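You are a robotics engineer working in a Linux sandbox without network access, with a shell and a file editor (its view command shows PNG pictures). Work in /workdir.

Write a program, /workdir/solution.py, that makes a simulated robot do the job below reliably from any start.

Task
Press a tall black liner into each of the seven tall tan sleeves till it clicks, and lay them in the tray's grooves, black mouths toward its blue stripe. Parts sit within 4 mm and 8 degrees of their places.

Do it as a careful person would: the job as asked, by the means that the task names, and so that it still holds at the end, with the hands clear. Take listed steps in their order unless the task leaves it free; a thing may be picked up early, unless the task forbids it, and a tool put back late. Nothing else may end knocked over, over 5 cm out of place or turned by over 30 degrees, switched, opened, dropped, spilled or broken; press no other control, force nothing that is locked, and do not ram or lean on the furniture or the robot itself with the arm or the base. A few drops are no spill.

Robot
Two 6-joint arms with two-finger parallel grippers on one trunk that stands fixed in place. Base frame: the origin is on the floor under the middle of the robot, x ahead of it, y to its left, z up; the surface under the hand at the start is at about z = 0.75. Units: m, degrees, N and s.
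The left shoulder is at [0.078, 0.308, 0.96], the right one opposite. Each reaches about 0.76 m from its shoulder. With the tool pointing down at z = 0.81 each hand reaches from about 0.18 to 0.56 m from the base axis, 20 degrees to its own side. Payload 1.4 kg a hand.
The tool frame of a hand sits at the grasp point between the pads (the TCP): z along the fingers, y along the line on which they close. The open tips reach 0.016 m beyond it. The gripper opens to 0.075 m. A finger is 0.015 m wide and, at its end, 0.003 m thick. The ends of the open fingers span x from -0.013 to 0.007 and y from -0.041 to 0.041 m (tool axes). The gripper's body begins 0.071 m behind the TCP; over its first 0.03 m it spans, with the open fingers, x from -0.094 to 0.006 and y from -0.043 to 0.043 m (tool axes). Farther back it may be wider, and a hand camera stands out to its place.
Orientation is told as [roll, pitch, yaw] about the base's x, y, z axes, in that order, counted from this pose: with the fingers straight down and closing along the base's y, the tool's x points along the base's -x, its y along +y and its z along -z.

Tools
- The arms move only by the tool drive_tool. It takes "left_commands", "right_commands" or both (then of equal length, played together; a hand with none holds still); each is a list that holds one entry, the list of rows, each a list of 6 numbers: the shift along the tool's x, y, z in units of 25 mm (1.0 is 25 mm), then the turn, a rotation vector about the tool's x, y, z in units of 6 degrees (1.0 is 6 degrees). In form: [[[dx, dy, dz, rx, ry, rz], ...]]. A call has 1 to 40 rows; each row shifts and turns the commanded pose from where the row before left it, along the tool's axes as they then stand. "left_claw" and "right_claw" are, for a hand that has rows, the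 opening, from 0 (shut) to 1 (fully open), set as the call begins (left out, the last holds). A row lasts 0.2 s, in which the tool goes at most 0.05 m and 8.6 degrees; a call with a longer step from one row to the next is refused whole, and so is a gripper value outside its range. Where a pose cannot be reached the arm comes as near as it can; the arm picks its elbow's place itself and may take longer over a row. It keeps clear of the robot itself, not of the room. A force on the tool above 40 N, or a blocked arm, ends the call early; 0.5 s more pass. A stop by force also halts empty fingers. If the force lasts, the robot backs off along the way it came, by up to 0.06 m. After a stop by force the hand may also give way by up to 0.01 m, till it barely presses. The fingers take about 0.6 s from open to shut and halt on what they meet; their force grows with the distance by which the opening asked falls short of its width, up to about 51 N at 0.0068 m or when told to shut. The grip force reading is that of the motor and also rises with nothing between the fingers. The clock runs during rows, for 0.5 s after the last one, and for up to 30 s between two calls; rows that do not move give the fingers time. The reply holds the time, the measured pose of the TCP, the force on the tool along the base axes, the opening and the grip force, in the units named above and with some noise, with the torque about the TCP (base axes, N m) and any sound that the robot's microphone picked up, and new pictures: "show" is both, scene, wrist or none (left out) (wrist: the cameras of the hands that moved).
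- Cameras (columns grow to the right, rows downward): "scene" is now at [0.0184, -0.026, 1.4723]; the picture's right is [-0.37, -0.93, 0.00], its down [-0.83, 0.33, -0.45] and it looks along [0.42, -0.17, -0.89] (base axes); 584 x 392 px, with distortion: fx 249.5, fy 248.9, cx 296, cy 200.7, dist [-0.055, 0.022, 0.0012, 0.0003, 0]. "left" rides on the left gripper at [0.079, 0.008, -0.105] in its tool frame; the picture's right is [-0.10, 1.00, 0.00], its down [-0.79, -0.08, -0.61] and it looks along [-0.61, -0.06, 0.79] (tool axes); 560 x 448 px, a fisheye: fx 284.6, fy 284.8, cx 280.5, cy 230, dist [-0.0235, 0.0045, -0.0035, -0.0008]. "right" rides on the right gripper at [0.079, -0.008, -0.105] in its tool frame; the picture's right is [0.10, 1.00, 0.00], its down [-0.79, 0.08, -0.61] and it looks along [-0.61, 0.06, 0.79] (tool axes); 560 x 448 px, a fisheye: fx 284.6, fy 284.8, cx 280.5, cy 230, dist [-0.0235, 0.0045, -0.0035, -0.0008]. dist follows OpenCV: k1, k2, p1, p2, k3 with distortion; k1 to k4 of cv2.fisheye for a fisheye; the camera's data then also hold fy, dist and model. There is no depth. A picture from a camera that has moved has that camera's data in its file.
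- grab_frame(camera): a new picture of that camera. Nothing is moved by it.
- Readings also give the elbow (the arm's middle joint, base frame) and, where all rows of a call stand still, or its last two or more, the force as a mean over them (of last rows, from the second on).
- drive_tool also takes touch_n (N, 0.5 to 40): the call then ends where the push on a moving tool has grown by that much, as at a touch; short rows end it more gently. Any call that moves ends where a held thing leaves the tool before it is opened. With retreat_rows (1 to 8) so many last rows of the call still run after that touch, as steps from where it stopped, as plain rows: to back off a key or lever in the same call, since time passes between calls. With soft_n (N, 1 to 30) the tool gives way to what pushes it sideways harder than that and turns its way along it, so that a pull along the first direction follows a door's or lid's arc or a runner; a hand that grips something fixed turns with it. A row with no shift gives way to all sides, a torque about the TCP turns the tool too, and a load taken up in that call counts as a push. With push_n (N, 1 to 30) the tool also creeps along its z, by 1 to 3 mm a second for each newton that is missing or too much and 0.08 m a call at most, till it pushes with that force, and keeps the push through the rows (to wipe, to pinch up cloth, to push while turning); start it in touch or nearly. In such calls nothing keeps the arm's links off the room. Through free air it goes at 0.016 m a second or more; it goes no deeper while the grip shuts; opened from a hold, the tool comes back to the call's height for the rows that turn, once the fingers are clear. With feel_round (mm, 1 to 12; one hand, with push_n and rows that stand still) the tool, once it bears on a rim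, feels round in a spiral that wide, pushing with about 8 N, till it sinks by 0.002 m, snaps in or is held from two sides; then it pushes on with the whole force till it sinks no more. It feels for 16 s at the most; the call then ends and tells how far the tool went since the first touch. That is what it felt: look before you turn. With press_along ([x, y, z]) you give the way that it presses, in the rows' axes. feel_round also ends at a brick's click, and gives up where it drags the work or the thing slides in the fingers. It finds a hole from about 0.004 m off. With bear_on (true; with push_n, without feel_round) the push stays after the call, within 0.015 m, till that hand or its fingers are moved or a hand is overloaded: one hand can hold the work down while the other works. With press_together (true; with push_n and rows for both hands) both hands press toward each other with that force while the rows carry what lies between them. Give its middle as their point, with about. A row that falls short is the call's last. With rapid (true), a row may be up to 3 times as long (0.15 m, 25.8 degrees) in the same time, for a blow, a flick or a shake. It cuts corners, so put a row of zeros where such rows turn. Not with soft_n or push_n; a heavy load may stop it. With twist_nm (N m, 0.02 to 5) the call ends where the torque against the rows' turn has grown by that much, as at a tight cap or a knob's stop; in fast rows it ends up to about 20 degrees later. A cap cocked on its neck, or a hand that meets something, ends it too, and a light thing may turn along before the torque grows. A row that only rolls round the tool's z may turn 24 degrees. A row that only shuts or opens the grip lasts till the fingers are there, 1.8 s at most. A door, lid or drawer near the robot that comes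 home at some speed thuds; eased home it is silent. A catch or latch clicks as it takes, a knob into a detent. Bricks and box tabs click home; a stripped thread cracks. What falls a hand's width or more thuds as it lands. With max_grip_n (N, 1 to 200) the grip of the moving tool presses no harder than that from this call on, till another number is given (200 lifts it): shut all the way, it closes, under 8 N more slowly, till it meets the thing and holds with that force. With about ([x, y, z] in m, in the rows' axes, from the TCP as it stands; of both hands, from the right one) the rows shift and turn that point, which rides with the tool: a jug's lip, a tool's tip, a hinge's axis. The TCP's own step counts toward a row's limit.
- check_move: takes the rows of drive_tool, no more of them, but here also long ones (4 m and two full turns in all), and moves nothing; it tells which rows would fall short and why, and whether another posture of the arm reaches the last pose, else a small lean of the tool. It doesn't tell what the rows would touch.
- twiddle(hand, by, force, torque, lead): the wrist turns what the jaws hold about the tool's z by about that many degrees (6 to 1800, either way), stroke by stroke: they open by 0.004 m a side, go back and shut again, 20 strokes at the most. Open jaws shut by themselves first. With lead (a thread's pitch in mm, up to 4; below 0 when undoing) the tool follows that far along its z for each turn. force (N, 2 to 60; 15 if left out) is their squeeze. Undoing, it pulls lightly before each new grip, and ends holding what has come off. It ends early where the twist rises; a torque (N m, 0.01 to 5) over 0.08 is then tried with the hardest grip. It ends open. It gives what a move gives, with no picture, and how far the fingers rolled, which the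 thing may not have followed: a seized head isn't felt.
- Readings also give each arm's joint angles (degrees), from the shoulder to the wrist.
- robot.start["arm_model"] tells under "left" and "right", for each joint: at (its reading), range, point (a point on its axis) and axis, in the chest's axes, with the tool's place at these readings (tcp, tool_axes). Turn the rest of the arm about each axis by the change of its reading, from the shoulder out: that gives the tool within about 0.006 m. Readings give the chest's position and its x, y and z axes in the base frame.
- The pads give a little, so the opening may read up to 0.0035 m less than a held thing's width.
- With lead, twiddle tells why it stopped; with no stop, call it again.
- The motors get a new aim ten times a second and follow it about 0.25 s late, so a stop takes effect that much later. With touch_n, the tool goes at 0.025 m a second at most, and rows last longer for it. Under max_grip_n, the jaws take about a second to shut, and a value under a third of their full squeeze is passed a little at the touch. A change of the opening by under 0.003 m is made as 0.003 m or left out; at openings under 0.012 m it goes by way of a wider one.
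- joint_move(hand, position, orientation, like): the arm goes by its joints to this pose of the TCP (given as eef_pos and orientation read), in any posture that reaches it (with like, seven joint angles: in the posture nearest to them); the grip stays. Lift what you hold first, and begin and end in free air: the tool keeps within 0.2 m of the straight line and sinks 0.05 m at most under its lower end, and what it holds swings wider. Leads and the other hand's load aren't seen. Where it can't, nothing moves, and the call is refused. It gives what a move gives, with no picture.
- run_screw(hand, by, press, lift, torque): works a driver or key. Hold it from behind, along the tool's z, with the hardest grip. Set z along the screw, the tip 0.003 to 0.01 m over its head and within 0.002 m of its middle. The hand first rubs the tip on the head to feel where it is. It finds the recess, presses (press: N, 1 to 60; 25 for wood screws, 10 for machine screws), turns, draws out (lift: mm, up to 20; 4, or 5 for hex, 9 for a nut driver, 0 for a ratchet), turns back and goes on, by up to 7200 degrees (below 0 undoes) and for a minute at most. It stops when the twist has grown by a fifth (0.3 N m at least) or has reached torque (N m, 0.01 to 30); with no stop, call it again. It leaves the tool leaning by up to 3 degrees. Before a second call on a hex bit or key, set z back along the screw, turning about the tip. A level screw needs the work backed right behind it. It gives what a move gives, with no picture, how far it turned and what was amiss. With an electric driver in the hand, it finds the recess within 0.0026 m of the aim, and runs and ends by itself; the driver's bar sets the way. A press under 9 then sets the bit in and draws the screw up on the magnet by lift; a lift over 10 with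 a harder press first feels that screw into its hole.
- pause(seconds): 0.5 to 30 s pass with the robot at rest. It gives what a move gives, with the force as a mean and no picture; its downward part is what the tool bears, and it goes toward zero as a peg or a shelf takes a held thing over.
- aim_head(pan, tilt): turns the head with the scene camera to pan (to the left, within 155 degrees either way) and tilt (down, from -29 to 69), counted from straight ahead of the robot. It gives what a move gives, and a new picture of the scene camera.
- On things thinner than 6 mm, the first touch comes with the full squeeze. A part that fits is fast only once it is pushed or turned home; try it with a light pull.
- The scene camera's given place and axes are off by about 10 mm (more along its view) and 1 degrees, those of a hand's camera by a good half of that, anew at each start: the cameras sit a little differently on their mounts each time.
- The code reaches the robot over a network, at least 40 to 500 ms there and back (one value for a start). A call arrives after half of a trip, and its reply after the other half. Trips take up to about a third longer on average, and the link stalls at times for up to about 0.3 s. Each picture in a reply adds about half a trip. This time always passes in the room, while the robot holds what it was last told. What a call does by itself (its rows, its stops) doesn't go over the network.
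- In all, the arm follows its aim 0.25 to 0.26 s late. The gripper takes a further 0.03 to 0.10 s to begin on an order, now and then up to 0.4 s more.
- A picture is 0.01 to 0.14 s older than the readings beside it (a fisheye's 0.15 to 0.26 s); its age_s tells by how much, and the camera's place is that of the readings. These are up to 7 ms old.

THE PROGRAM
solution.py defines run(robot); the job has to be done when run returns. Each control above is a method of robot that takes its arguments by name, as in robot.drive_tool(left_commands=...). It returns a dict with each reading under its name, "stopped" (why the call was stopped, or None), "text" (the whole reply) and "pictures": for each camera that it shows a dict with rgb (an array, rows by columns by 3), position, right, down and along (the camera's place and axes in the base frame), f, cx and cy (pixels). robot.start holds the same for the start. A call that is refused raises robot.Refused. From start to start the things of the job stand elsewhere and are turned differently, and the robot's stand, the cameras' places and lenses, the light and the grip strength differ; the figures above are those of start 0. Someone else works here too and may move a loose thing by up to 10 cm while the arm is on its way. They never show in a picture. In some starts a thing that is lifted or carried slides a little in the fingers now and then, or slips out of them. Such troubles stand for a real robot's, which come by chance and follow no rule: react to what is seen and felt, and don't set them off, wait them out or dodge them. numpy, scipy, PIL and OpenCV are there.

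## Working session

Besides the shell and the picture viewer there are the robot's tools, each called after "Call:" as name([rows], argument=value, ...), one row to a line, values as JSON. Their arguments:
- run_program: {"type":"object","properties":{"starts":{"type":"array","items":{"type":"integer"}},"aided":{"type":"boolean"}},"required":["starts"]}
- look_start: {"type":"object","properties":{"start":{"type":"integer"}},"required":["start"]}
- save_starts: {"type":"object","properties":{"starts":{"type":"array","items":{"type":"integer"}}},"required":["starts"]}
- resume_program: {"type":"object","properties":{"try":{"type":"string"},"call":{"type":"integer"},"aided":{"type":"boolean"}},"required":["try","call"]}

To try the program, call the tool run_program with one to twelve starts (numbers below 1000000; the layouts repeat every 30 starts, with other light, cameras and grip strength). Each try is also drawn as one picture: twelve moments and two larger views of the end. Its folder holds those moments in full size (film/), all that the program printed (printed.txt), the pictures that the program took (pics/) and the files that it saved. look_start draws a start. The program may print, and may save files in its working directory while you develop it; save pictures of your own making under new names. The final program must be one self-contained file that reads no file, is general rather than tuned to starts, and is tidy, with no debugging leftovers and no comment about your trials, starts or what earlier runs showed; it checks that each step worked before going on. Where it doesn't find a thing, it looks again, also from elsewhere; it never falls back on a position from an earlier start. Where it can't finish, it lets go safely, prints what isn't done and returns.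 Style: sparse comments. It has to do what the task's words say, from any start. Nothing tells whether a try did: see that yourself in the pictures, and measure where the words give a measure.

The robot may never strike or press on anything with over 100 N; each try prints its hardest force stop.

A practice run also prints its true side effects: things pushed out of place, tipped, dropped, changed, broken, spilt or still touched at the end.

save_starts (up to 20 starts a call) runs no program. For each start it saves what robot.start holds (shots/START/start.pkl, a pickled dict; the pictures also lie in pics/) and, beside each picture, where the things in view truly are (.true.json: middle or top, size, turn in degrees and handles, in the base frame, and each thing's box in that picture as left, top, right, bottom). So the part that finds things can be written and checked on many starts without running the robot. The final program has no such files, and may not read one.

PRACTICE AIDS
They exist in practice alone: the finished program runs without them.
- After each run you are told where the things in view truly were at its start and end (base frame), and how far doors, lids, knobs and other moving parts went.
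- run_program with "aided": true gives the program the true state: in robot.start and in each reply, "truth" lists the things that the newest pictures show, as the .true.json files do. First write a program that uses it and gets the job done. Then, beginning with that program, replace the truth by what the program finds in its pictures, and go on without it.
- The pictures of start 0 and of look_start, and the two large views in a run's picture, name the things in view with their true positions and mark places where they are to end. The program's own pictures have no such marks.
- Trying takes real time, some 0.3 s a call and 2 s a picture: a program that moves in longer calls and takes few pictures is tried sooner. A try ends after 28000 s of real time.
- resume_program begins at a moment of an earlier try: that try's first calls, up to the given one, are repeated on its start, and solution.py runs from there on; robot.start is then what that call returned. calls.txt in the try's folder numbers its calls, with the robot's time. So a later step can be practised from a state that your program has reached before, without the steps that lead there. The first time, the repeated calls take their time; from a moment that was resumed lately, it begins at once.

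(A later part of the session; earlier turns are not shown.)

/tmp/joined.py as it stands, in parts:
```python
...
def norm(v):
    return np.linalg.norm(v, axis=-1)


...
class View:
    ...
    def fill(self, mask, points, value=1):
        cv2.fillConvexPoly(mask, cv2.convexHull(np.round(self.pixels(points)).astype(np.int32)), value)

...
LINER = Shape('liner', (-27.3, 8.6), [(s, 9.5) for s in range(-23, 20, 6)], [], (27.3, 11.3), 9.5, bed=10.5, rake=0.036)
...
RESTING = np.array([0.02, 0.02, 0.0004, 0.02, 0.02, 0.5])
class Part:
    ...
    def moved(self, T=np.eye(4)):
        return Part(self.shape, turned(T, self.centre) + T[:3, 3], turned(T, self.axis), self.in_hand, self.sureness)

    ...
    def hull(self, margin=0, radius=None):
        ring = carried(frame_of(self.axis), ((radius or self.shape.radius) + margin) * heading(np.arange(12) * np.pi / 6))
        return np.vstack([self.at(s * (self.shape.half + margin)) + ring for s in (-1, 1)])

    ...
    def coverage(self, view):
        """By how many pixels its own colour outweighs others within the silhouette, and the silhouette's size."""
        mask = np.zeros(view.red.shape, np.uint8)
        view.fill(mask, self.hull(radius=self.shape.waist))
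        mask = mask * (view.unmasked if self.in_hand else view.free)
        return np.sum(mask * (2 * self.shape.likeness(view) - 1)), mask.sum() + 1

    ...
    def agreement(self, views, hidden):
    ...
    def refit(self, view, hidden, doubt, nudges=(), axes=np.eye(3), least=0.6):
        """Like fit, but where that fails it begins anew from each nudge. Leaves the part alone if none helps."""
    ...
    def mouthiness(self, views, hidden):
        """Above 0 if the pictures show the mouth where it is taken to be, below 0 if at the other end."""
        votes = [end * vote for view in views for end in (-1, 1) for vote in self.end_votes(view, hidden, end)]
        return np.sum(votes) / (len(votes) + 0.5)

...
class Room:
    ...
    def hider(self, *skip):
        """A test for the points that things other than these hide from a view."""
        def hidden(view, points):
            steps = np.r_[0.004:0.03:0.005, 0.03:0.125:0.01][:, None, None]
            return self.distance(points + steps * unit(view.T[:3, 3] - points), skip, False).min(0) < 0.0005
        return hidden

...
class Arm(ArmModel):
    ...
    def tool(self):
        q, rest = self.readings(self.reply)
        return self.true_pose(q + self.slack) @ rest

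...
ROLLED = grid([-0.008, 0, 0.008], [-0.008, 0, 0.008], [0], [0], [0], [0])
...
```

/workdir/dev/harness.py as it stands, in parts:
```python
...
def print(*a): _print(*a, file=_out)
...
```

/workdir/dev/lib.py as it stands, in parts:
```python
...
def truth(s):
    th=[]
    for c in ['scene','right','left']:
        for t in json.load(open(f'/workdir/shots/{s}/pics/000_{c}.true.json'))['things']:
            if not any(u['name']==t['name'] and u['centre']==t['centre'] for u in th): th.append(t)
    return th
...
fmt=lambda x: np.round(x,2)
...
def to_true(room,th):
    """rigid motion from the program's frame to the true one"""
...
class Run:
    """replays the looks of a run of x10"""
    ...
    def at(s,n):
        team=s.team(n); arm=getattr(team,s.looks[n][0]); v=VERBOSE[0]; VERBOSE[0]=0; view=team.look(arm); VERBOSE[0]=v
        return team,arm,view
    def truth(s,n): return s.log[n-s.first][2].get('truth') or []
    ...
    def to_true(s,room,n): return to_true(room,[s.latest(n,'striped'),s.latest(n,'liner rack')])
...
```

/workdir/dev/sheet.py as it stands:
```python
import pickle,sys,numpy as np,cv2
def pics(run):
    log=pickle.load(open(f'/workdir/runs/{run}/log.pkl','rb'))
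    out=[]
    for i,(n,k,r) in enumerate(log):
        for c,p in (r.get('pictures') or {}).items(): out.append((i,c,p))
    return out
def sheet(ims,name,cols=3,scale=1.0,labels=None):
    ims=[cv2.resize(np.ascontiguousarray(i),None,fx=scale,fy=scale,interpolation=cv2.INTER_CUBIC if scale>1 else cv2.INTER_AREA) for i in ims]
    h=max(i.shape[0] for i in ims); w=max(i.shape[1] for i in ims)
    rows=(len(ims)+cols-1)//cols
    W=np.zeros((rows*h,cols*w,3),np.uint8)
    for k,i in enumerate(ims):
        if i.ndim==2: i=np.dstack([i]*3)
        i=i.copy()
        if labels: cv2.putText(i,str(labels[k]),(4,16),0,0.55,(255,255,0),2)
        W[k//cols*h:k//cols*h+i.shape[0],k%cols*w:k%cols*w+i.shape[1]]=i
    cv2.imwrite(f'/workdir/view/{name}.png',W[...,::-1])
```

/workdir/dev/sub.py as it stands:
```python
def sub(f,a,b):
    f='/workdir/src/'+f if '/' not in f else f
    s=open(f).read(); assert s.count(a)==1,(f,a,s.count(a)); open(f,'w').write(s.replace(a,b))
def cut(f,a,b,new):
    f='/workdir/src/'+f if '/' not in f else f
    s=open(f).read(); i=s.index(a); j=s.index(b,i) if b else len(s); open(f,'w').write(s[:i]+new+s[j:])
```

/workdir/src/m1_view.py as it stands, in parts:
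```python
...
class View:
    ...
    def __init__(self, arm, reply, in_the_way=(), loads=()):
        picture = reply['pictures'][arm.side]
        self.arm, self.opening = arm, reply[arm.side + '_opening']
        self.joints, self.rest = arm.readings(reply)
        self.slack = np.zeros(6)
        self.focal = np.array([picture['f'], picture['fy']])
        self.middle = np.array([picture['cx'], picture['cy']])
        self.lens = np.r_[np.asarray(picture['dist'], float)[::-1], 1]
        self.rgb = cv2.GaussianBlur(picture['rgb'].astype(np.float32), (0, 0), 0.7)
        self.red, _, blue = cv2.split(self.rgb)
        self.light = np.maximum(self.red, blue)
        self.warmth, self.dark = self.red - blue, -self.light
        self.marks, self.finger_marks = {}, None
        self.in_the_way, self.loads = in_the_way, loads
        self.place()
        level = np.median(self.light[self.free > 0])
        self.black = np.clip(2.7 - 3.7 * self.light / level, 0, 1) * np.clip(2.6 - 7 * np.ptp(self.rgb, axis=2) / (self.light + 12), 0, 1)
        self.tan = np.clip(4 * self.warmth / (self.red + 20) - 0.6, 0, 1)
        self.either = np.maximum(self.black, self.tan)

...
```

```bash
cd /workdir; cat src/m7_job.py; cat dev/harness.py dev/common.py dev/x10.py
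```

```text
# ---------------------------------------------------------------- handling the parts

SQUEEZE = 25
GRIPPED = np.array([0.0015, 0.0003, 0.001, 0.015, 0.015, 0.015])
SLIDING = np.array([0.006, 0.0003, 0.003, 0.015, 0.15, 0.015])
NESTED = np.array([0.0004, 0.0004, 0.001, 0.01, 0.01, 0.5])
SLIDES = grid([0, -0.007, 0.007, -0.014, 0.014], [0], [0], [0], [0, -0.2, 0.2, -0.4, 0.4], [0])[1:]
ROLLED = grid([-0.008, 0, 0.008], [-0.008, 0, 0.008], [0], [0], [0], [0])
ENTRY = [(-0.004, 0.005, 1), (-0.004, -0.004, 1), (0.005, -0.007, 1), (0.002, -0.011, 0)]
PUSHES = [4, 8, 12, 16, 20, 22, 24, 25, 26, 27, 28, 30, 32, 34, 36]
STIFFNESS = np.array([80, 80, 80, 40, 10, 10])


class Hands(Planner):
    def glance(self, arm, just_taken=False):
        """A look that objects if something in view isn't where it was."""
        view = self.look(arm)
        if view.changed:
            raise Trouble('something on the table has been moved')
        if arm.held:
            self.watch(arm, view, just_taken)
        return view

    def watch(self, arm, view, just_taken):
        """Checks the held part's seat in the fingers. One camera tells little of its distance."""
        part, hidden = arm.held.moved(view.tool), self.room.hider()
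        sight = unit(part.centre - view.T[:3, 3])
        across = unit(np.cross(view.tool[:3, 1], sight))
        axes = np.stack([across, np.cross(sight, across), sight], 1)
        if just_taken:
            part.refit(view, hidden, GRIPPED, axes=axes)
        before, share = part.at(ENDS), part.agreement([view], hidden)[1]
        if share < 0.7:
            part.refit(view, hidden, SLIDING, SLIDES, axes, max(0.8, share + 0.3))
        arm.held.take_pose(part.moved(inverse(view.tool)))
        note('held', share, part.agreement([view], hidden), arm.held.centre * 1e3, arm.held.axis)
        if norm(part.at(ENDS) - before).max() > 0.004:
            raise Slid(f'the {part.shape.name} slid in the fingers')

    def confirm(self, part, view):
        """Measures a part that rests where it is taken to be, and weighs anew which end is its mouth."""
        hidden = self.room.hider(part)
        before = part.centre
        if self.room.in_nest(part):
            covered, size = part.coverage(view)
            found = part.refit(view, hidden, NESTED, least=0.45) or covered > 0.6 * size
        else:
            found = part.refit(view, hidden, RESTING, ROLLED)
        if not found:
            note('not confirmed', part.agreement([view], hidden), part.coverage(view))
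            return False
        part.sureness += part.mouthiness([view], hidden)
        note('confirmed', part.shape.name, part.agreement([view], hidden), (part.centre - before) * 1e3, part.mouthiness([view], hidden))
        if part.sureness < 0:
            part.axis, part.sureness = -part.axis, -part.sureness
        return True

    def check_others(self, view, skip=None):
        for part in self.room.parts:
            ray = view.T[:3, 3] - part.centre
            if part is not skip and norm(ray) < min(0.3, ray[2] / 0.45) and part.coverage(view)[0] < 0:
                if part.agreement([view], self.room.hider(part))[0] > 0.75:
                    note('missing', part.shape.name, part.centre * 1e3)
                    raise Trouble(f'a {part.shape.name} has been moved')

    def hover(self, arm, T, claw=None, part=None):
        self.travel(arm, arm.joints_for(T)[0], claw=claw, pace=0.7 if arm.held else 1, look=True)
        view = self.glance(arm)
        self.check_others(view, part)
        return view

    def descend(self, arm, T, below):
        for height in (0.012, 0.004):
            arm.line(shifted(T, height * UP), 0.3)
        for _ in range(2):
            if norm(arm.off(T)[:2]) > 0.0012:
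                arm.line(shifted(T, 0.003 * UP), 0.3)
        arm.line(shifted(T, -below * UP), 0.2)
        note('down', arm.off(T) * 1e3)

    def pick(self, arm, part, grip, T, width, spread):
        opening, above, axis = min(width + spread, JAW), shifted(T, HOVER * UP), part.axis
        wide = min(width + 0.028, JAW)
        roomy = arm.gaps(arm.joints_for(above)[0], wide, other=False).min() > 0.004
        part.failures += 1
        if not self.confirm(part, self.hover(arm, above, wide if roomy else opening, part)) and part.failures < 3:
            raise Trouble(f'the {part.shape.name} is not where it was')
        T = nearest_stance(part, grip, T)
        if self.room.seated(part) or part.axis @ axis < 0 or arm.gaps(arm.joints_for(T)[0], opening, (part,), other=False).min() < -0.002:
            return
        arm.line(shifted(T, 0.03 * UP), claw=opening)
        self.descend(arm, T, 0.0015 * (spread < SPREADS[0]))
        arm.call(rest_rows(2), claw=0, max_grip_n=SQUEEZE)
        note('closed', arm.opening())
        if not -0.004 < arm.opening() - width < 0.005:
            arm.call(rest_rows(2), claw=min(arm.opening() + 0.012, JAW))
            raise Trouble(f'the {part.shape.name} was missed')
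        held = part.moved(inverse(arm.tool()))
        level = np.array([1, 0, 1] if width < 0.04 else [0, 1, 0])
        arm.held = Part(part.shape, held.centre * [1, 0, 1], held.axis * level, True, part.sureness)
        arm.width = arm.opening()
        self.room.parts.remove(part)
        arm.line(shifted(T, HOVER * UP), rest=2, show='wrist')
        self.glance(arm, just_taken=True)

    def release(self, arm, part):
        """Lets go, draws back upward and gives the picture from there."""
        arm.held = None
        arm.call(rest_rows(2), claw=arm.width + 0.011)
        self.room.parts.append(part)
        T = arm.tool()
        arm.line(shifted(T, 0.025 * UP), 0.35)
        arm.line(shifted(T, HOVER * UP), claw=arm.width + 0.025, rest=2, show='wrist')
        return self.glance(arm)

    def lay(self, arm, place, T):
        def stance():
            return nearest_stance(place.part(), grip_of(arm.held), T)

        self.hover(arm, shifted(T, 0.035 * UP))
        arm.line(shifted(stance(), 0.014 * UP), 0.4, rest=2, show='wrist')
        self.glance(arm)
        self.descend(arm, stance(), 0.002)
        goal = place.part()
        part = goal.shape.resting(goal.centre, goal.axis, self.room.floor(goal.centre))
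        part.sureness = arm.held.sureness
        if not self.confirm(part, self.release(arm, part)):
            raise Trouble(f'the {part.shape.name} did not stay where it was put')

    def put_down(self, arm):
        """Lowers the held part onto free mat in whatever pose it has, with the fingers downward, and lets go."""
        spots = np.array([part.centre for parts, _ in self.layovers(arm.held.shape, []) for part in parts[::9]]).reshape(-1, 3)
        hand = about(UP, TURNS) @ DOWNWARD
        height = max(0.018, arm.held.hull()[:, 2].max() + 0.001)
        T = pose(hand, spots[:, None] * [1, 1, 0] + (TABLE + height) * UP).reshape(-1, 4, 4)
        cost = arm.appraise(T, arm.width + 0.011)
        if np.isfinite(cost).any():
            self.travel(arm, arm.joints_for(shifted(T[cost.argmin()], HOVER * UP))[0], pace=0.7)
            self.descend(arm, T[cost.argmin()], 0)
        arm.held = None
        arm.call(rest_rows(2), claw=arm.width + 0.011)

    def enter(self, arm, place, T):
        """Brings the held part's end into a hole: tilted, against the far wall, and then upright."""
        shape = arm.held.shape
        sign = (-1, 1)[np.argmin(self.entries(arm, T[None], place.part(), place.depth, arm.width + 0.009))]
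        lean = unit(np.cross(sign * T[:3, 1], UP))

        def stance(ahead, height, tilted):
            axis = np.cos(TILT * tilted) * UP + np.sin(TILT * tilted) * lean
            tip = place.part().at(place.depth - shape.half) + ahead * lean + height * UP
            return nearest_stance(Part(shape, tip + shape.half * axis, axis), grip_of(arm.held), T)

        def tip():
            return arm.held.moved(arm.tool()).at(-shape.half) - place.part().at(place.depth - shape.half)

        self.hover(arm, stance(-0.004, 0.028, 1))
        for _ in range(3):
            arm.line(stance(-0.004, 0.011, 1), 0.3, rest=2, show='wrist')
            self.glance(arm)
            poses = [stance(*step) for step in ENTRY] + [stance(0, -place.depth - 0.002, 0)]
            for _ in range(3):
                arm.line(poses[0], 0.3)
                if norm(arm.off(poses[0])) < 0.0012:
                    break
            trace = [tip()]
            for A, B in zip(poses, poses[1:]):
                arm.line(arm.tool() @ inverse(A) @ B, 0.15)
                trace.append(tip())
            note('entry', *[np.array([lean, np.cross(UP, lean), UP]) @ t * 1e3 for t in trace])
            if tip()[2] < 0.0045 - place.depth:
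                return True
            arm.line(shifted(arm.tool(), (0.014 - tip()[2]) * UP), 0.3)
        return False

    def bear_down(self, arm, point):
        """Winds the soft joints up so that this point of the tool pushes straight down, ever harder till the click."""
        q, force, felt = arm.joints(), 0, 0
        tips = carried(forward(q + 1e-6 * np.vstack([np.zeros(6), np.eye(6)])), point[None])[:, 0]
        give = -(tips[1:] - tips[0])[:, 2] / 1e-6 / STIFFNESS
        for harder in PUSHES:
            arm.run(forward(q + np.outer(np.linspace(force, harder, 4), give)))
            force, before, felt = harder, felt, arm.reply[arm.side + '_ft_force'][2]
            if felt < before - 14:
                raise Stopped(f'the {arm.side} arm gave up its push')
            if 'snap' in self.sounds:
                break
        note('pressed', force, arm.reply[arm.side + '_ft_force'], self.sounds)
        arm.run(forward(q + np.outer(np.linspace(force, 0, 4 + force // 4), give)))

    def press(self, case):
        """Presses the liner home with both fingertips on its collar."""
        leans = np.array([0, -10, 10, -20, 20]) * DEG
        touch = np.array([[0.0015 + 0.0055 * np.sign(a), 0, 0.016] for a in leans])
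        hands = inverse(pose(about(EY, leans), touch))
        options = pose(p=case.at(CASE.half + 0.001)) @ pose(about(UP, TURNS) @ DOWNWARD)[:, None] @ hands
        costs = np.array([arm.appraise(options, 0.014, (case,)) + np.abs(leans) for arm in self.arms])
        costs += case.failures * self.rng.uniform(0, 1, costs.shape)
        case.failures += 1
        if np.isinf(costs.min()):
            raise Trouble('the nest cannot be reached from above')
        a, turn, k = np.unravel_index(np.argmin(costs), costs.shape)
        arm, T, before = self.arms[a], options[turn, k], case.centre
        if not self.confirm(case, self.hover(arm, shifted(T, 0.02 * UP), 0.034, case)) and case.failures < 3:
            raise Trouble('the case is not in the nest')
        arm.call(rest_rows(2), claw=0.014)
        self.descend(arm, shifted(T, (case.centre - before) * [1, 1, 0]), 0.002)
        try:
            self.bear_down(arm, touch[k])
        except Stopped as stop:
            print(stop)
        arm.line(shifted(arm.tool(), 0.025 * UP), 0.4)
        if 'snap' not in self.sounds:
            self.room.parts.remove(case)
            raise Trouble('the liner did not click')


# ---------------------------------------------------------------- the job

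class Job(Hands):
    def holder(self):
        return next((arm for arm in self.arms if arm.held), None)

    def nested(self):
        return next(filter(self.room.in_nest, self.room.parts), None)

    def places(self, shape):
        room, nested = self.room, self.nested()
        if shape is CASE:
            height = GROOVE_FLOOR + CASE.bed + 0.004 - room.tray.top
            places = [Place(Part(CASE, [x, GROOVE_MIDDLE, height], -EY), room.tray) for x in GROOVES]
            return [p for p in places if all(part.distance(p.part().at(np.linspace(-0.02, 0.02, 5))).min() > 0.013
                                             for part in room.parts if part.shape is not CASE or room.seated(part))]
        if shape is SLEEVE and not nested:
            return [Place(Part(SLEEVE, (NEST_FLOOR + SLEEVE.half - room.nest.top) * UP, UP), room.nest, 0.01)]
        if shape is LINER and nested and nested.shape is SLEEVE and nested.axis[2] > 0:
            x, y, _ = np.clip(carried(inverse(room.nest.frame()), nested.centre[None])[0] / 2, -0.0008, 0.0008)
            height = NEST_FLOOR + 2 * SLEEVE.half - 0.016 + LINER.half - room.nest.top
            return [Place(Part(LINER, [x, y, height], UP), room.nest, 0.016)]
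        return []

    def survey(self):
        """Looks the whole bench over with both hands, and again from elsewhere while parts are missing."""
        room, seen, holder = self.room, np.zeros(len(BENCH)), self.holder()
        arms, views = [arm for arm in self.arms if arm is not holder], []
        for _ in range(3):
            for arm in arms:
                for _ in range(6 // len(arms)):
                    q = self.vantage(arm, BENCH, 0.35 ** seen + 0.01)
                    self.travel(arm, q, claw=JAW, look=True)
                    views.append(self.look(arm))
                    seen += self.in_sight(arm, q, BENCH)
            if room.take_stock(views, holder and holder.held.shape):
                break

    def deliver(self, arm):
        shape = arm.held.shape
        places, grips = self.places(shape), Grips([grip_of(arm.held)], [0], arm.width)
        cost, place, T = self.ways(arm, grips, places * (arm.held.failures == 0), self.detours(shape, places))[0]
        if np.isinf(cost):
            cost, place, T = self.ways(arm, grips, [], self.layovers(shape, [UP, -UP]))[0]
        note('deliver', cost, place.part().centre * 1e3, place.part().axis, arm.joints_for(T)[0] / DEG)
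        if np.isinf(cost):
            self.put_down(arm)
            raise Trouble(f'the {shape.name} could not be set down flat')
        if not place.depth:
            return self.lay(arm, place, T)
        if not self.enter(arm, place, T):
            arm.held.failures = 1
            raise Trouble(f'the {shape.name} did not go in')
        if shape is LINER:
            self.room.parts.remove(self.nested())
            self.sounds.clear()
            self.room.cases += 1
        part = (CASE if shape is LINER else SLEEVE).resting(self.room.nest.where, UP, NEST_FLOOR)
        part.sureness = 0.3
        if not self.confirm(part, self.release(arm, part)) or part.axis[2] < 0:
            self.room.parts.remove(part)
            raise Trouble(f'the {shape.name} does not sit in the nest as it should')

    def step(self):
        """Does what is due next; gives False when nothing is left to do."""
        room, nested = self.room, self.nested()
        if self.holder():
            self.deliver(self.holder())
            return True
        if nested and nested.shape is CASE and 'snap' not in self.sounds:
            self.press(nested)
            return True
        parts = [p for p in room.parts if p.shape is CASE and not room.seated(p)]
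        if not parts and nested:
            parts = [p for p in room.parts if p.shape is LINER] if self.places(LINER) else [nested]
        elif not parts:
            parts = [p for p in room.parts if p.shape is SLEEVE]
        if not parts:
            return False
        cost, plan = self.choose(parts, self.places(parts[0].shape))
        note('fetch', cost, plan[0].side, plan[1].shape.name, plan[1].centre * 1e3, plan[1].axis, 'grip', plan[2][:3, 2], plan[2][:3, 3] * 1e3, plan[4], plan[0].joints_for(plan[3])[0] / DEG)
        self.pick(*plan)
        return True

    def finished(self):
        return sum(map(self.room.seated, self.room.parts))

    def back_off(self):
        for arm in self.arms:
            if arm.tool()[2, 3] < TABLE + 0.11:
                arm.line(shifted(arm.tool(), 0.04 * UP), 0.4)

    def work(self, unsure=True):
        troubles = 0
        for _ in range(300):
            try:
                if not self.calibration.ready:
                    self.back_off()
                    unsure = not self.room.take_stock(self.calibrate(), None)
                if unsure:
                    self.back_off()
                    self.survey()
                    if self.finished() == WANTED:
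                        return
                unsure = not self.step()
                troubles += unsure
            except Slid as slid:
                print(slid)
                unsure = False
            except (Trouble, self.refused) as trouble:
                print(f'{trouble}; looking again')
                troubles, unsure = troubles + (1 if self.calibration.ready else 8), True
            if troubles > 20:
                return

    def wind_up(self):
        for arm in self.arms:
            try:
                if arm.held:
                    self.put_down(arm)
                self.back_off()
                self.park(arm)
            except (Trouble, self.refused) as trouble:
                print(trouble)
        if self.finished() == WANTED:
            print(f'All {WANTED} cases lie in their grooves.')
        else:
            print(f'Not done: only {self.finished()} of {WANTED} sleeves have a liner and lie in a groove.')


def run(robot):
    job = Job(robot)
    job.work()
    job.wind_up()


# ---- dev only
import pickle, time, traceback, os, copy
np.set_printoptions(suppress=True, precision=2, linewidth=200)


_L = []
class Logged:
    def __init__(self, robot, first=0):
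        _L[:] = [self]
        self.r, self.start, self.Refused, self.n = robot, robot.start, robot.Refused, first
        self.log = [('start', {}, self.strip(robot.start))]
        self.truth, self.looks, self.first = robot.start.get('truth'), {}, first

    def strip(self, rep):
        return dict(rep, pictures={c: {k: v for k, v in p.items() if k != 'rgb'} for c, p in (rep.get('pictures') or {}).items()})

    def __getattr__(self, name):
        def call(**k):
            self.n += 1
            rep = getattr(self.r, name)(**k)
            self.log.append((name, k, self.strip(rep)))
            if rep.get('pictures') and 'truth' in rep: self.truth = rep['truth']
            return rep
        return call

    def save(self):
        pickle.dump(self.log, open('log.pkl', 'wb')); pickle.dump(self.looks, open('looks.pkl', 'wb'))


def dump(team):
    P = lambda p: p and (p.shape.name, {k: v for k, v in vars(p).items() if k != 'shape'})
    C, room = team.calibration, team.room
    return dict(arms=[(a.errors, a.nominal_mount, a.slack, P(a.held), a.shoulder) for a in team.arms], C=(C.mean, C.covariance, C.latest),
                where=[f.where for f in [*room.fixtures, room.dish]], parts=[P(p) for p in room.parts], mat=room.mat, clutter=room.clutter,
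                rng=team.rng.bit_generator.state, more=([(a.width, a.lag) for a in team.arms], room.cases, set(team.sounds)))


def restore(team, d):
    def P(x):
        if not x: return None
        p = Part(globals()[x[0].upper()], x[1]['centre'], x[1]['axis']); vars(p).update(x[1]); return p
    for a, (e, m, s, h, sh) in zip(team.arms, d['arms']): a.errors, a.nominal_mount, a.slack, a.held, a.shoulder = e, m, s, P(h), sh
    C, room = team.calibration, team.room
    C.mean, C.covariance, C.latest = d['C']; C.ready = True
    for f, w in zip([*room.fixtures, room.dish], d['where']): f.where = w
    room.parts, room.mat, room.clutter = [P(p) for p in d['parts']], d['mat'], d['clutter']
    team.rng.bit_generator.state = d['rng']
    if 'more' in d:
        for a, (w, l) in zip(team.arms, d['more'][0]): a.width, a.lag = w, l
        room.cases = d['more'][1]; team.sounds.update(d['more'][2])


def checkpoint(team, L):
    pickle.dump(dump(team), open(f'state{L.n}.pkl', 'wb'))


_out = open('out.txt', 'w', buffering=1)
_print = print
def print(*a): _print(*a, file=_out)
def report_error(): _out.write(traceback.format_exc()); _print(traceback.format_exc()[-400:])
def note(*a):
    print(f'[{_L[0].n if _L else 0}]', *[np.round(x, 2).tolist() if isinstance(x, (float, np.ndarray, tuple)) else x for x in a])
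def fmt(x): return np.round(x, 2)


def resumed(robot, run, call, start=0):
    L = Logged(robot, call)
    L.start = pickle.load(open(f'/workdir/shots/{start}/start.pkl', 'rb'))
    team = Job(L); restore(team, pickle.load(open(f'/workdir/runs/{run}/state{call}.pkl', 'rb')))
    for a in team.arms: a.reply = dict(robot.start, pictures={})
    return L, team


def choose(team, arm, part, target, grips, gap=0.012, skip2=()):
    opening = 2 * part.shape.waist + gap
    A, B = stances(part, grips), stances(target, grips)
    a, b = arm.appraise(A, opening, (part,)), arm.appraise(B, opening - 0.004, skip2 + (part,))
    total = a.min(1) + b.min(1)
    print('plan', fmt(a.min(1)), fmt(b.min(1)))
    g = np.argmin(total)
    return grips[g], A[g, a[g].argmin()], opening, total[g]


def to_target(team, arm, target, skip=(), hover=HOVER):
    B = stances(target, grip_of(arm.held))
    b = arm.appraise(B, arm.opening() + 0.008, skip)
    print('place cost', b.min())
    assert np.isfinite(b.min())
    T = B[b.argmin()]
    team.travel(arm, arm.joints_for(shifted(T, hover * UP))[0], pace=0.7, look=True)
    return T


def tell(L, team, what, at=(0.43, -0.09), r=0.03):
    for t in L.truth:
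        if norm(np.array(t['centre'][:2]) - at) < r: print('   truth', what, t['name'], t['centre'], 'tilt', t['tilt'], 'yaw', t['yaw'], t['foot_top_z'])


def overlay(view, parts, fixtures, name, centre, half=70, k=4):
    img = cv2.resize(view.rgb.clip(0, 255).astype(np.uint8), None, fx=k, fy=k, interpolation=cv2.INTER_CUBIC)
    img = (255 * (img / 255.) ** 0.75).astype(np.uint8)
    img[cv2.resize(view.unmasked, None, fx=k, fy=k) < 0.5, 2] //= 2
    def dots(p, c):
        for u in view.pixels(p): cv2.circle(img, tuple(np.round((u + 0.5) * k - 0.5).astype(int).tolist()), 2, c, -1)
    for p in parts:
        o = p.shape.outline(p.centre, p.axis, view.T[:3, 3]); dots(o[0], (0, 255, 0))
    for f in fixtures: dots(carried(f.frame(), f.points), (255, 0, 0))
    u, v = (view.pixels(centre[None])[0] * k).astype(int)
    img = cv2.copyMakeBorder(img, *[half * k] * 4, 0)[v:v + 2 * half * k, u:u + 2 * half * k]
    cv2.imwrite(name + '.png', img[::-1, ::-1, ::-1])


def stereo(team, arm, name=None):
    a = team.look(arm); b = team.look(arm.other); a.place()
    part = arm.held.moved(a.tool)
    r = part.fit([a, b], team.room.hider(), np.array([.005, .005, .005, .1, .1, .1]), reaches=(0.004, 0.002, 0.001))
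    held = part.moved(inverse(a.tool))
    print('stereo', fmt(r), 'held', held.centre * 1e3, held.axis * 100, 'was', arm.held.centre * 1e3, arm.held.axis * 100, 'tip', (part.at(-part.shape.half) - team.room.nest.frame()[:3, 3]) * 1e3)
    arm.held = held
    if name:
        for v in (a, b): overlay(v, [part], team.room.fixtures, f'{name}_{v.arm.side}', part.at(-0.02))
    return a, b


def spy(team, L):
    """prints what the truth says of each part that has moved"""
    step, look, last = team.step, team.look, []
    def report():
        new = []
        for t in L.truth or []:
            if ('tall' in t['name'] or 'tray' in t['name'] or 'rack' in t['name']):
                if not any(u['name'] == t['name'] and norm(np.subtract(u['centre'], t['centre'])) < 0.0025 for u in last):
                    if last: print('      truth', t['name'][-6:], t['centre'], 'tilt', t['tilt'], 'yaw', t['yaw'])
                    new.append(t)
        last.extend(new)
    def spied():
        report()
        checkpoint(team, L); print(f'--- step at call {L.n} clock {team.right.reply["clock"]} cpu {time.process_time():.0f}')
        return step()
    def looked(arm):
        d = copy.deepcopy(dict(dump(team), mat=None, clutter=None))
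        view = look(arm); L.looks[L.n] = arm.side, d
        return view
    team.step, team.look = spied, looked
    survey = team.survey
    def surveyed():
        survey()
        print('surveyed', team.room.cases, [(p.shape.name[0], *np.round(p.centre[:2] * 1e3).astype(int).tolist()) for p in team.room.parts])
    team.survey = surveyed


def run(robot):
    if robot.start['clock'] > 0:
        L, team = resumed(robot, *RESUME)
    else:
        L = Logged(robot); team = Job(L)
    spy(team, L)
    try:
        team.work(UNSURE)
        team.wind_up()
        print('finished', team.finished(), 'calls', L.n, 'clock', team.right.reply['clock'], 'cpu', time.process_time())
    except Exception:
        report_error()
    L.save()
```

```bash
cd /workdir/dev; cat lib.py; cat k4.py; cat sumup.sh; cat sub.py; ls ../runs | tail -30
```

```text
import sys,pickle,glob,time,json
src=''.join(open(f).read() for f in sorted(glob.glob('/workdir/src/m*.py')))
open('/tmp/joined.py','w').write(src)
exec(compile(src,'/tmp/joined.py','exec'))
np.set_printoptions(suppress=True,precision=2,linewidth=200)
from sheet import sheet
def truth(s):
    th=[]
    for c in ['scene','right','left']:
        for t in json.load(open(f'/workdir/shots/{s}/pics/000_{c}.true.json'))['things']:
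            if not any(u['name']==t['name'] and u['centre']==t['centre'] for u in th): th.append(t)
    return th
_h=open('/workdir/dev/harness.py').read()
exec(_h[:_h.index("_out = open")]); exec(open('/workdir/dev/common.py').read())
fmt=lambda x: np.round(x,2)
VERBOSE=[0]
def note(*a):
    if VERBOSE[0]: print(*[np.round(x, 2).tolist() if isinstance(x, (float, np.ndarray, tuple)) else x for x in a])
class Dummy:
    def __init__(s,start): s.start=start; s.Refused=RuntimeError
def load_team(state,start=0,reply=None,cls=None):
    team=(cls or Job)(Dummy(pickle.load(open(f'/workdir/shots/{start}/start.pkl','rb')))); restore(team,pickle.load(open(f'/workdir/runs/{state}','rb')))
    if reply:
        for a in team.arms: a.reply=reply
    return team
def log_of(run): return pickle.load(open(glob.glob(f'/workdir/runs/{run}*/log.pkl')[0],'rb'))
def full_log(run):
    """the log with the pictures put back"""
    d=glob.glob(f'/workdir/runs/{run}*')[0]; log=log_of(run)
    metas=[(f,json.load(open(f))) for f in sorted(glob.glob(d+'/pics/*.json')) if 'true' not in f]
    for n,k,r in log:
        for c,p in r['pictures'].items():
            for f,m in metas:
                if f.endswith(c+'.json') and np.allclose(m['position'],p['position'],atol=1e-6) and abs(m.get('age_s',0)-p.get('age_s',0))<1e-6:
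                    p['rgb']=cv2.imread(f[:-4]+'png')[...,::-1].copy()
    return log
def show(view,parts=(),fixtures=(),k=2):
    img=cv2.resize(view.rgb.clip(0,255).astype(np.uint8),None,fx=k,fy=k,interpolation=cv2.INTER_CUBIC)
    img[cv2.resize(view.free,None,fx=k,fy=k)<.5,2]//=2
    def dots(p,c):
        for u in view.pixels(p): cv2.circle(img,tuple(np.round((u+.5)*k-.5).astype(int).tolist()),max(1,k//2),c,-1)
    for p in parts:
        o=p.shape.outline(p.centre,p.axis,view.T[:3,3]); dots(o[0],(0,255,0))
    for f in fixtures:
        if f.where is not None: dots(carried(f.frame(),f.points),(255,0,0))
    return img[::-1,::-1]
def survey_of(run):
    """team, views and truth of a run of x1"""
    d=glob.glob(f'/workdir/runs/{run}')[0]; s=int(d.split('start')[-1])
    log=full_log(run); st=sorted(glob.glob(d+'/state*.pkl'),key=lambda f:int(f.split('state')[-1][:-4]))[0]
    start=dict(log[0][2]); team=Job(Dummy(start)); restore(team,pickle.load(open(st,'rb')))
    views=[]
    for side,i,slack in pickle.load(open(d+'/views.pkl','rb')):
        arm=getattr(team,side)
        for a in team.arms: a.reply=log[i][2]
        v=View(arm,log[i][2],arm.other.pieces()); v.slack=slack; v.place(); views.append(v)
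    return team,views,all_truth(log)
def all_truth(log):
    th=[]
    for n,k,r in log:
        for t in r.get('truth') or []:
            if not any(u['name']==t['name'] and norm(np.subtract(u['centre'],t['centre']))<.004 for u in th): th.append(t)
    return th
def to_true(room,th):
    """rigid motion from the program's frame to the true one"""
    a,b=[],[]
    for f,n in((room.tray,'striped'),(room.rack,'liner rack')):
        t=[t for t in th if t['name'].startswith(n)][-1]
        for s in(-1,1):
            p=f.where[:2]+s*.1*heading(f.where[2])[:2]; d=heading(t['yaw']*DEG)[:2]; d=d*np.sign(d@heading(f.where[2])[:2])
            a.append(p); b.append(np.array(t['centre'][:2])+s*.1*d)
    a,b=np.array(a),np.array(b); A,B=a-a.mean(0),b-b.mean(0)
    R=about(UP,np.arctan2(np.sum(A[:,0]*B[:,1]-A[:,1]*B[:,0]),np.sum(A*B)))
    return pose(R,np.r_[b.mean(0)-R[:2,:2]@a.mean(0),0])
def compare(room,th,verbose=True):
    T=to_true(room,th); out=[]
    for t in th:
        if 'tall' not in t['name']: continue
        ps=[p.moved(T) for p in room.parts if (p.shape is LINER)==('liner' in t['name'])]
        p=min(ps,key=lambda p:norm(p.centre-t['centre']))
        e=(p.centre-t['centre'])*1e3
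        ang=(np.degrees(np.arctan2(p.axis[1],p.axis[0]))-t['yaw']+180)%360-180 if t['tilt']>45 else 0
        out.append((t['name'][-6:],np.abs(e).max(),ang,np.degrees(np.arccos(p.axis[2]))-t['tilt']))
    return out
class Run:
    """replays the looks of a run of x10"""
    def __init__(s,name):
        s.dir=glob.glob(f'/workdir/runs/{name}')[0]; s.start=int(s.dir.split('start')[-1])
        s.log=pickle.load(open(s.dir+'/log.pkl','rb')); s.looks=pickle.load(open(s.dir+'/looks.pkl','rb'))
        s.first=int(open(s.dir+'/out.txt').read().split('[')[1].split(']')[0])-1 if s.log[0][2]['clock']>0 else 0
        s.files={}
        for f in glob.glob(s.dir+'/pics/*.json'):
            if 'true' not in f:
                m=json.load(open(f)); s.files[(f.split('_')[-1][:-5],tuple(np.round(m['position'],5)),round(m.get('age_s',0),3))]=f[:-4]+'png'
        s.states=sorted(int(f.split('state')[-1][:-4]) for f in glob.glob(s.dir+'/state*.pkl'))
        s.begin=s.log[0][2] if not s.first else pickle.load(open(f'/workdir/shots/{s.start}/start.pkl','rb'))
    def reply(s,n):
        r=dict(s.log[n-s.first][2]); r['pictures']={c:dict(p,rgb=cv2.imread(s.files[c,tuple(np.round(p['position'],5)),round(p.get('age_s',0),3)])[...,::-1].copy()) for c,p in r['pictures'].items()}
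        return r
    def state(s,n):
        n=max([k for k in s.states if k<=n] or s.states[:1]); return pickle.load(open(f'{s.dir}/state{n}.pkl','rb'))
    def team(s,n):
        team=Job(Dummy(s.begin)); st=s.state(n)
        restore(team,dict(copy.deepcopy(s.looks[n][1]),mat=st['mat'],clutter=st['clutter']) if n in s.looks else st)
        for a in team.arms: a.reply=s.reply(n)
        return team
    def at(s,n):
        team=s.team(n); arm=getattr(team,s.looks[n][0]); v=VERBOSE[0]; VERBOSE[0]=0; view=team.look(arm); VERBOSE[0]=v
        return team,arm,view
    def truth(s,n): return s.log[n-s.first][2].get('truth') or []
    def latest(s,n,name):
        for k in [*range(n,s.first-1,-1),*range(n,s.first+len(s.log))]:
            for t in s.truth(k):
                if t['name'].startswith(name): return t
    def to_true(s,room,n): return to_true(room,[s.latest(n,'striped'),s.latest(n,'liner rack')])
def crop(v,parts,hid,k=3,half=75,centre=None,fixtures=()):
    img=cv2.resize(v.rgb.clip(0,255).astype(np.uint8),None,fx=k,fy=k,interpolation=cv2.INTER_CUBIC); img=(255*(img/255.)**.8).astype(np.uint8)
    dots=[(u,(255,0,0),1) for f in fixtures for u in v.pixels(carried(f.frame(),f.points))]
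    for p in parts:
        pts,seen,found,pix,_=p.marks(v,3,hid)
        dots+=[(u,(0,255,0),2) for u in v.pixels(pts[seen])]+[(u,(255,0,255),1) for u in pix[found]]
    for u,c,r in dots: cv2.circle(img,tuple(np.round((u+.5)*k-.5).astype(int).tolist()),r,c,-1)
    u,w=np.clip((v.pixels((parts[0].centre if centre is None else centre)[None])[0]*k).astype(int),0,[560*k,448*k])
    return cv2.copyMakeBorder(img,*[half*k]*4,0)[w:w+2*half*k,u:u+2*half*k][::-1,::-1]
# the looks at which a confirmation failed
from lib import *
import re
ims=[];L=[]
for d in sorted(glob.glob(f'/workdir/runs/{sys.argv[1]}*')):
    ns=[int(m) for m in re.findall(r'\[(\d+)\] not confirmed',open(d+'/out.txt').read())]
    if ns: R=Run(d.split('/')[-1])
    for n in ns:
        team,arm,v=R.at(n); room=team.room; p=min(room.parts,key=lambda p:norm(p.centre[:2]-v.tool[:2,3])); q=p.moved(R.to_true(room,n))
        t=min([t for t in R.truth(n) if 'tall' in t['name']],key=lambda t:norm(q.centre-t['centre'])); hid=room.hider(p); c=p.coverage(v)
        now=team.confirm(p.moved(),v) if 0 else p.moved().refit(v,hid,RESTING,ROLLED)
        print(d[-7:],n,p.shape.name,fmt(p.agreement([v],hid)),fmt(c[0]/c[1]),fmt((q.centre-t['centre'])*1e3),t['tilt'],'marks',sum(int(m[0].sum()) for m in v.marks.values()),now)
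        ims.append(crop(v,[p],hid,2,75,None,room.fixtures)); L.append(f'{d[-2:]}:{n}')
sheet(ims,'a',5,1,L)
#!/bin/sh
for d in /workdir/runs/$1_*; do echo "== $(basename $d): picks $(grep -c '] closed' $d/out.txt) snaps $(grep -c "pressed.*snap" $d/out.txt) surveys $(grep -c ^surveyed $d/out.txt) $(grep ^finished $d/out.txt | cut -c1-48)"
awk '/^\[[0-9]+\]/{n=$1} /^[A-Za-z]/ && !/^surveyed|^finished|^All/{print "   " n " " $0} /\] (shifted|missing)/{print "   " $0}' $d/out.txt | cut -c1-150; done
def sub(f,a,b):
    f='/workdir/src/'+f if '/' not in f else f
    s=open(f).read(); assert s.count(a)==1,(f,a,s.count(a)); open(f,'w').write(s.replace(a,b))
def cut(f,a,b,new):
    f='/workdir/src/'+f if '/' not in f else f
    s=open(f).read(); i=s.index(a); j=s.index(b,i) if b else len(s); open(f,'w').write(s[:i]+new+s[j:])
023_start4
023_start5
023_start6
023_start7
023_start8
023_start9
024_start0
025_start0
026_start0
026_start1
026_start2
026_start3
026_start4
026_start5
026_start7
026_start8
027_start10
027_start11
027_start12
027_start13
027_start14
027_start15
027_start16
027_start17
027_start18
027_start6
027_start7
027_start9
028_start6
029_start6
```

```bash
cd /workdir/dev; cat > b1.py <<'EOF'
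# colour of liners against the mat
from lib import *
import re
for d in sorted(glob.glob('/workdir/runs/02[67]_*')):
    try: R=Run(d.split('/')[-1])
    except Exception: continue
    ns=[int(m) for m in re.findall(r'\[(\d+)\] (?:confirmed liner|not confirmed)',open(d+'/out.txt').read())]
    out={}
    for n in ns[:10]:
        team,arm,v=R.at(n); room=team.room; p=min(room.parts,key=lambda p:norm(p.centre[:2]-v.tool[:2,3]))
        if p.shape is not LINER: continue
        r,g,b=cv2.split(v.rgb); cold=(np.maximum(g,b)-r)/(np.maximum(np.maximum(g,b),r)+4)
        m=np.zeros(r.shape,np.uint8); v.fill(m,p.hull(-0.002,0.0095)); m=(m*v.free)>0
        level=np.median(v.light[v.free>0])
        mat=(v.free>0)&(r+6<.8*np.maximum(g,b))
        o=np.zeros(r.shape,np.uint8); v.fill(o,p.hull(0.012)); v.fill(o,p.hull(0.002),0); o=(o*v.free>0)&(v.light<.6*level)&(v.tan<.1)
        out.setdefault(arm.side,[]).append([*np.percentile(cold[m],[50,95]),*np.percentile(v.light[m]/level,[50,95]),level/100,np.median(cold[mat]),np.median(cold[o]) if o.sum()>30 else np.nan, np.median(v.black[o]) if o.sum()>30 else np.nan,np.median(cold[(v.free>0)&(v.red>1.2*level)&(v.tan<.05)]) if ((v.free>0)&(v.red>1.2*level)&(v.tan<.05)).any() else np.nan])
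    for s,x in out.items(): print(d[-11:],s,len(x),np.round(np.nanmedian(x,0),2))
EOF
OMP_NUM_THREADS=1 timeout 560 python b1.py 2>&1 | grep -v Warn | grep -v "r, k"
```

```text
/026_start0 right 8 [-0.04  0.19  0.17  0.28  1.27  0.35  0.31  0.49 -0.04]
/026_start0 left 2 [0.06 0.17 0.14 0.23 1.13 0.42 0.42 0.   0.01]
/026_start1 right 9 [-0.06  0.08  0.18  0.3   1.22  0.33  0.32  0.46 -0.06]
/026_start2 right 7 [-0.04  0.1   0.24  0.33  1.47  0.32  0.29  0.69 -0.03]
/026_start2 left 3 [-0.06  0.06  0.2   0.36  1.67  0.34  0.31  0.49 -0.  ]
/026_start3 right 7 [ 0.07  0.21  0.17  0.24  1.56  0.41  0.37  0.25 -0.01]
/026_start3 left 2 [0.13 0.26 0.13 0.22 1.26 0.45 0.44 0.01 0.06]
/026_start4 right 7 [-0.04  0.09  0.2   0.31  1.36  0.33  0.32  0.41 -0.02]
/026_start4 left 3 [-0.02  0.1   0.2   0.34  1.63  0.36  0.32  0.46 -0.01]
/026_start5 right 6 [-0.02  0.13  0.2   0.28  1.64  0.35  0.32  0.56 -0.01]
/026_start5 left 1 [-0.04  0.08  0.22  0.28  1.81  0.35  0.34  0.34 -0.01]
/026_start8 right 7 [-0.02  0.1   0.17  0.27  1.44  0.35  0.31  0.59 -0.02]
/026_start8 left 2 [-0.01  0.12  0.19  0.34  1.02  0.36  0.35  0.33 -0.01]
027_start10 right 10 [0.11 0.24 0.2  0.29 1.51 0.42 0.4  0.03 0.03]
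027_start11 right 10 [0.09 0.18 0.18 0.3  1.6  0.41 0.39 0.08 0.01]
027_start12 right 10 [-0.07  0.    0.16  0.25  1.42  0.31  0.29  0.78 -0.04]
027_start13 right 10 [0.16 0.31 0.19 0.26 1.58 0.46 0.44 0.   0.04]
027_start14 right 10 [0.13 0.26 0.22 0.3  1.41 0.45 0.42 0.   0.03]
027_start15 right 10 [0.07 0.23 0.16 0.28 1.37 0.4  0.4  0.12 0.  ]
027_start16 right 10 [0.03 0.14 0.19 0.3  1.7  0.38 0.37 0.16 0.  ]
027_start17 right 7 [0.09 0.21 0.2  0.29 1.88 0.41 0.39 0.06 0.  ]
027_start17 left 3 [0.06 0.18 0.19 0.29 1.59 0.41 0.39 0.07 0.02]
027_start18 right 7 [-0.01  0.17  0.17  0.31  1.26  0.34  0.34  0.43 -0.02]
027_start18 left 3 [-0.06  0.05  0.18  0.3   1.11  0.33  0.3   0.64 -0.04]
/027_start6 left 3 [ 0.03  0.17  0.19  0.27  1.68  0.39  0.38  0.12 -0.  ]
/027_start6 right 7 [0.08 0.2  0.2  0.33 1.52 0.4  0.4  0.09 0.03]
/027_start7 left 6 [ 0.02  0.13  0.17  0.3   1.53  0.38  0.37  0.19 -0.  ]
/027_start7 right 4 [-0.03  0.17  0.17  0.26  1.52  0.37  0.33  0.44 -0.02]
/027_start9 right 10 [0.1  0.24 0.21 0.29 1.52 0.42 0.41 0.   0.03]
```

```bash
cd /workdir/dev; cat > b2.py <<'EOF'
# replays the confirmations of liners
from lib import *
import re
rows=[]
for d in sorted(glob.glob(f'/workdir/runs/{sys.argv[1]}')):
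    try: R=Run(d.split('/')[-1])
    except Exception: continue
    ns=[int(m) for m in re.findall(r'\[(\d+)\] (?:confirmed liner|not confirmed)',open(d+'/out.txt').read())]
    res=[]
    for n in ns:
        team,arm,v=R.at(n); room=team.room; p=min(room.parts,key=lambda p:norm(p.centre[:2]-v.tool[:2,3]))
        if p.shape is not LINER: continue
        hid=room.hider(p); ok=p.refit(v,hid,RESTING,ROLLED); q=p.moved(R.to_true(room,n))
        t=min([t for t in R.truth(n) if 'tall' in t['name']],key=lambda t:norm(q.centre-t['centre']))
        c=p.coverage(v)
        res.append([ok,p.agreement([v],hid)[1],c[0]/c[1],norm((q.centre-t['centre'])[:2])*1e3,p.mouthiness([v],hid)])
    res=np.array(res,float); rows.append(res)
    if len(res): print(d[-11:],len(res),'ok',int(res[:,0].sum()),'share',fmt(np.percentile(res[:,1],[0,50])),'cover',fmt(np.percentile(res[:,2],[0,50])),'err',fmt(np.percentile(res[:,3],[50,100])),'mouth',fmt(res[:,4].min()))
EOF
(OMP_NUM_THREADS=1 python b2.py '027_*' > /tmp/b2_old.txt 2>&1 &) ; sleep 5
cat > _e.py <<'EOF'
from sub import *
sub('m1_view.py',"""        self.red, _, blue = cv2.split(self.rgb)
""","""        self.red, green, blue = cv2.split(self.rgb)
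""")
sub('m1_view.py',"""        level = np.median(self.light[self.free > 0])
        self.black = np.clip(2.7 - 3.7 * self.light / level, 0, 1) * np.clip(2.6 - 7 * np.ptp(self.rgb, axis=2) / (self.light + 12), 0, 1)
""","""        chill = (np.maximum(green, blue) - self.red) / (self.rgb.max(2) + 4)
        mat_chill = np.median(np.append(chill[(self.free > 0) & (chill > 0.22)], 0.38))
        self.black = (np.clip(2.7 - 3.7 * self.light / np.median(self.light[self.free > 0]), 0, 1)
                      * np.clip(2.6 - 7 * self.warmth / (self.light + 12), 0, 1)
                      * np.clip((mat_chill - 0.06 - chill) / 0.14, 0, 1))
""")
EOF
python _e.py; OMP_NUM_THREADS=1 timeout 560 python b2.py '027_*' > /tmp/b2_new.txt 2>&1; sleep 3; cat /tmp/b2_old.txt /tmp/b2_new.txt
```

```text
027_start10 15 ok 15 share [0.85 1.  ] cover [0.81 0.9 ] err [0.87 1.91] mouth 0.55
027_start11 19 ok 19 share [0.73 0.93] cover [0.86 0.92] err [0.79 1.77] mouth 0.67
027_start12 22 ok 9 share [0.03 0.52] cover [0.86 0.98] err [0.67 3.49] mouth -0.33
027_start13 15 ok 15 share [0.86 1.  ] cover [0.73 0.88] err [1.05 2.02] mouth 0.64
027_start14 13 ok 13 share [0.82 1.  ] cover [0.72 0.85] err [0.86 9.05] mouth -0.76
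027_start15 15 ok 15 share [0.67 0.96] cover [0.83 0.93] err [0.67 3.33] mouth 0.6
027_start16 15 ok 15 share [0.64 0.87] cover [0.9  0.94] err [1.43 2.56] mouth 0.18
027_start17 15 ok 14 share [0.   0.87] cover [-0.77  0.93] err [ 0.63 17.86] mouth 0.0
027_start18 13 ok 13 share [0.67 0.83] cover [0.93 0.97] err [0.87 5.95] mouth 0.7
/027_start6 15 ok 15 share [0.83 0.93] cover [0.87 0.91] err [1.25 3.35] mouth 0.78
/027_start7 16 ok 16 share [0.63 0.9 ] cover [0.93 0.96] err [0.87 2.68] mouth 0.7
/027_start9 15 ok 15 share [0.87 1.  ] cover [0.89 0.93] err [0.66 7.9 ] mouth 0.86
027_start10 15 ok 15 share [0.82 0.93] cover [0.65 0.77] err [0.86 1.99] mouth 0.56
027_start11 19 ok 19 share [0.71 0.9 ] cover [0.72 0.83] err [0.75 1.77] mouth 0.66
027_start12 22 ok 22 share [0.61 0.86] cover [0.76 0.91] err [0.74 3.49] mouth 0.62
027_start13 15 ok 14 share [0.43 0.93] cover [0.59 0.8 ] err [1.19 2.02] mouth 0.6
027_start14 13 ok 13 share [0.71 0.89] cover [0.57 0.77] err [0.81 8.13] mouth -0.85
027_start15 15 ok 13 share [0.47 0.87] cover [0.65 0.81] err [0.7  3.33] mouth 0.6
027_start16 15 ok 15 share [0.64 0.93] cover [0.75 0.89] err [1.4 2.6] mouth 0.19
027_start17 15 ok 14 share [0.   0.93] cover [-0.89  0.85] err [ 0.66 17.86] mouth 0.0
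027_start18 13 ok 13 share [0.79 0.96] cover [0.78 0.9 ] err [0.75 2.58] mouth 0.62
/027_start6 15 ok 15 share [0.72 0.93] cover [0.57 0.84] err [1.27 3.35] mouth 0.78
/027_start7 16 ok 16 share [0.77 0.93] cover [0.63 0.9 ] err [0.94 2.69] mouth 0.7
/027_start9 15 ok 15 share [0.87 0.97] cover [0.73 0.84] err [0.73 7.89] mouth 0.86
```

```bash
cd /workdir/dev; cat > _e.py <<'EOF'
from sub import *
cut('m1_view.py',"        chill = (np.maximum(green","        self.tan =","""        redness = (self.red + 1) / (np.maximum(green, blue) + 1)
        cast = np.median(np.append(redness[(self.free > 0) & (redness < 0.78)], 0.6)) / 0.6
        tint = np.maximum(np.maximum(green, blue) - self.red / cast, self.warmth) / (self.light + 12)
        self.black = np.clip(2.7 - 3.7 * self.light / np.median(self.light[self.free > 0]), 0, 1) * np.clip(2.6 - 7 * tint, 0, 1)
""")
EOF
python _e.py; (OMP_NUM_THREADS=1 python b2.py '026_*' > /tmp/b2_26.txt 2>&1 &) ; OMP_NUM_THREADS=1 timeout 560 python b2.py '027_*' > /tmp/b2_new.txt 2>&1; sleep 3; cat /tmp/b2_new.txt /tmp/b2_26.txt
```

```text
027_start10 15 ok 15 share [0.82 1.  ] cover [0.82 0.92] err [0.87 1.91] mouth 0.55
027_start11 19 ok 19 share [0.7  0.87] cover [0.89 0.93] err [0.82 1.77] mouth 0.67
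027_start12 22 ok 19 share [0.39 0.83] cover [0.89 0.97] err [0.71 3.48] mouth 0.62
027_start13 15 ok 15 share [0.82 0.96] cover [0.88 0.93] err [1.05 2.02] mouth 0.64
027_start14 13 ok 13 share [0.82 0.97] cover [0.83 0.89] err [0.86 8.28] mouth -0.81
027_start15 15 ok 15 share [0.67 0.9 ] cover [0.85 0.94] err [0.64 3.33] mouth 0.6
027_start16 15 ok 15 share [0.64 0.87] cover [0.89 0.94] err [1.41 2.56] mouth 0.18
027_start17 15 ok 13 share [0.   0.83] cover [-0.76  0.93] err [ 0.63 17.86] mouth 0.0
027_start18 13 ok 13 share [0.77 0.89] cover [0.87 0.96] err [0.86 4.96] mouth 0.67
/027_start6 15 ok 15 share [0.82 0.93] cover [0.87 0.91] err [1.25 3.35] mouth 0.78
/027_start7 16 ok 16 share [0.7 0.9] cover [0.85 0.95] err [0.91 2.65] mouth 0.7
/027_start9 15 ok 15 share [0.73 1.  ] cover [0.87 0.94] err [0.64 7.9 ] mouth 0.86
/026_start0 15 ok 15 share [0.67 0.86] cover [0.77 0.93] err [0.62 2.04] mouth 0.69
/026_start1 9 ok 9 share [0.7  0.86] cover [0.92 0.95] err [1.24 2.66] mouth 0.71
/026_start2 13 ok 13 share [0.64 0.9 ] cover [0.75 0.93] err [1.79 2.6 ] mouth 0.73
/026_start3 13 ok 12 share [0.53 0.93] cover [0.9  0.95] err [1.25 2.41] mouth 0.79
/026_start4 13 ok 13 share [0.71 0.93] cover [0.91 0.94] err [0.83 3.21] mouth 0.66
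/026_start5 13 ok 12 share [0.54 0.9 ] cover [0.53 0.95] err [0.81 1.75] mouth 0.66
/026_start8 9 ok 9 share [0.71 0.87] cover [0.88 0.95] err [1.35 2.38] mouth 0.54
```

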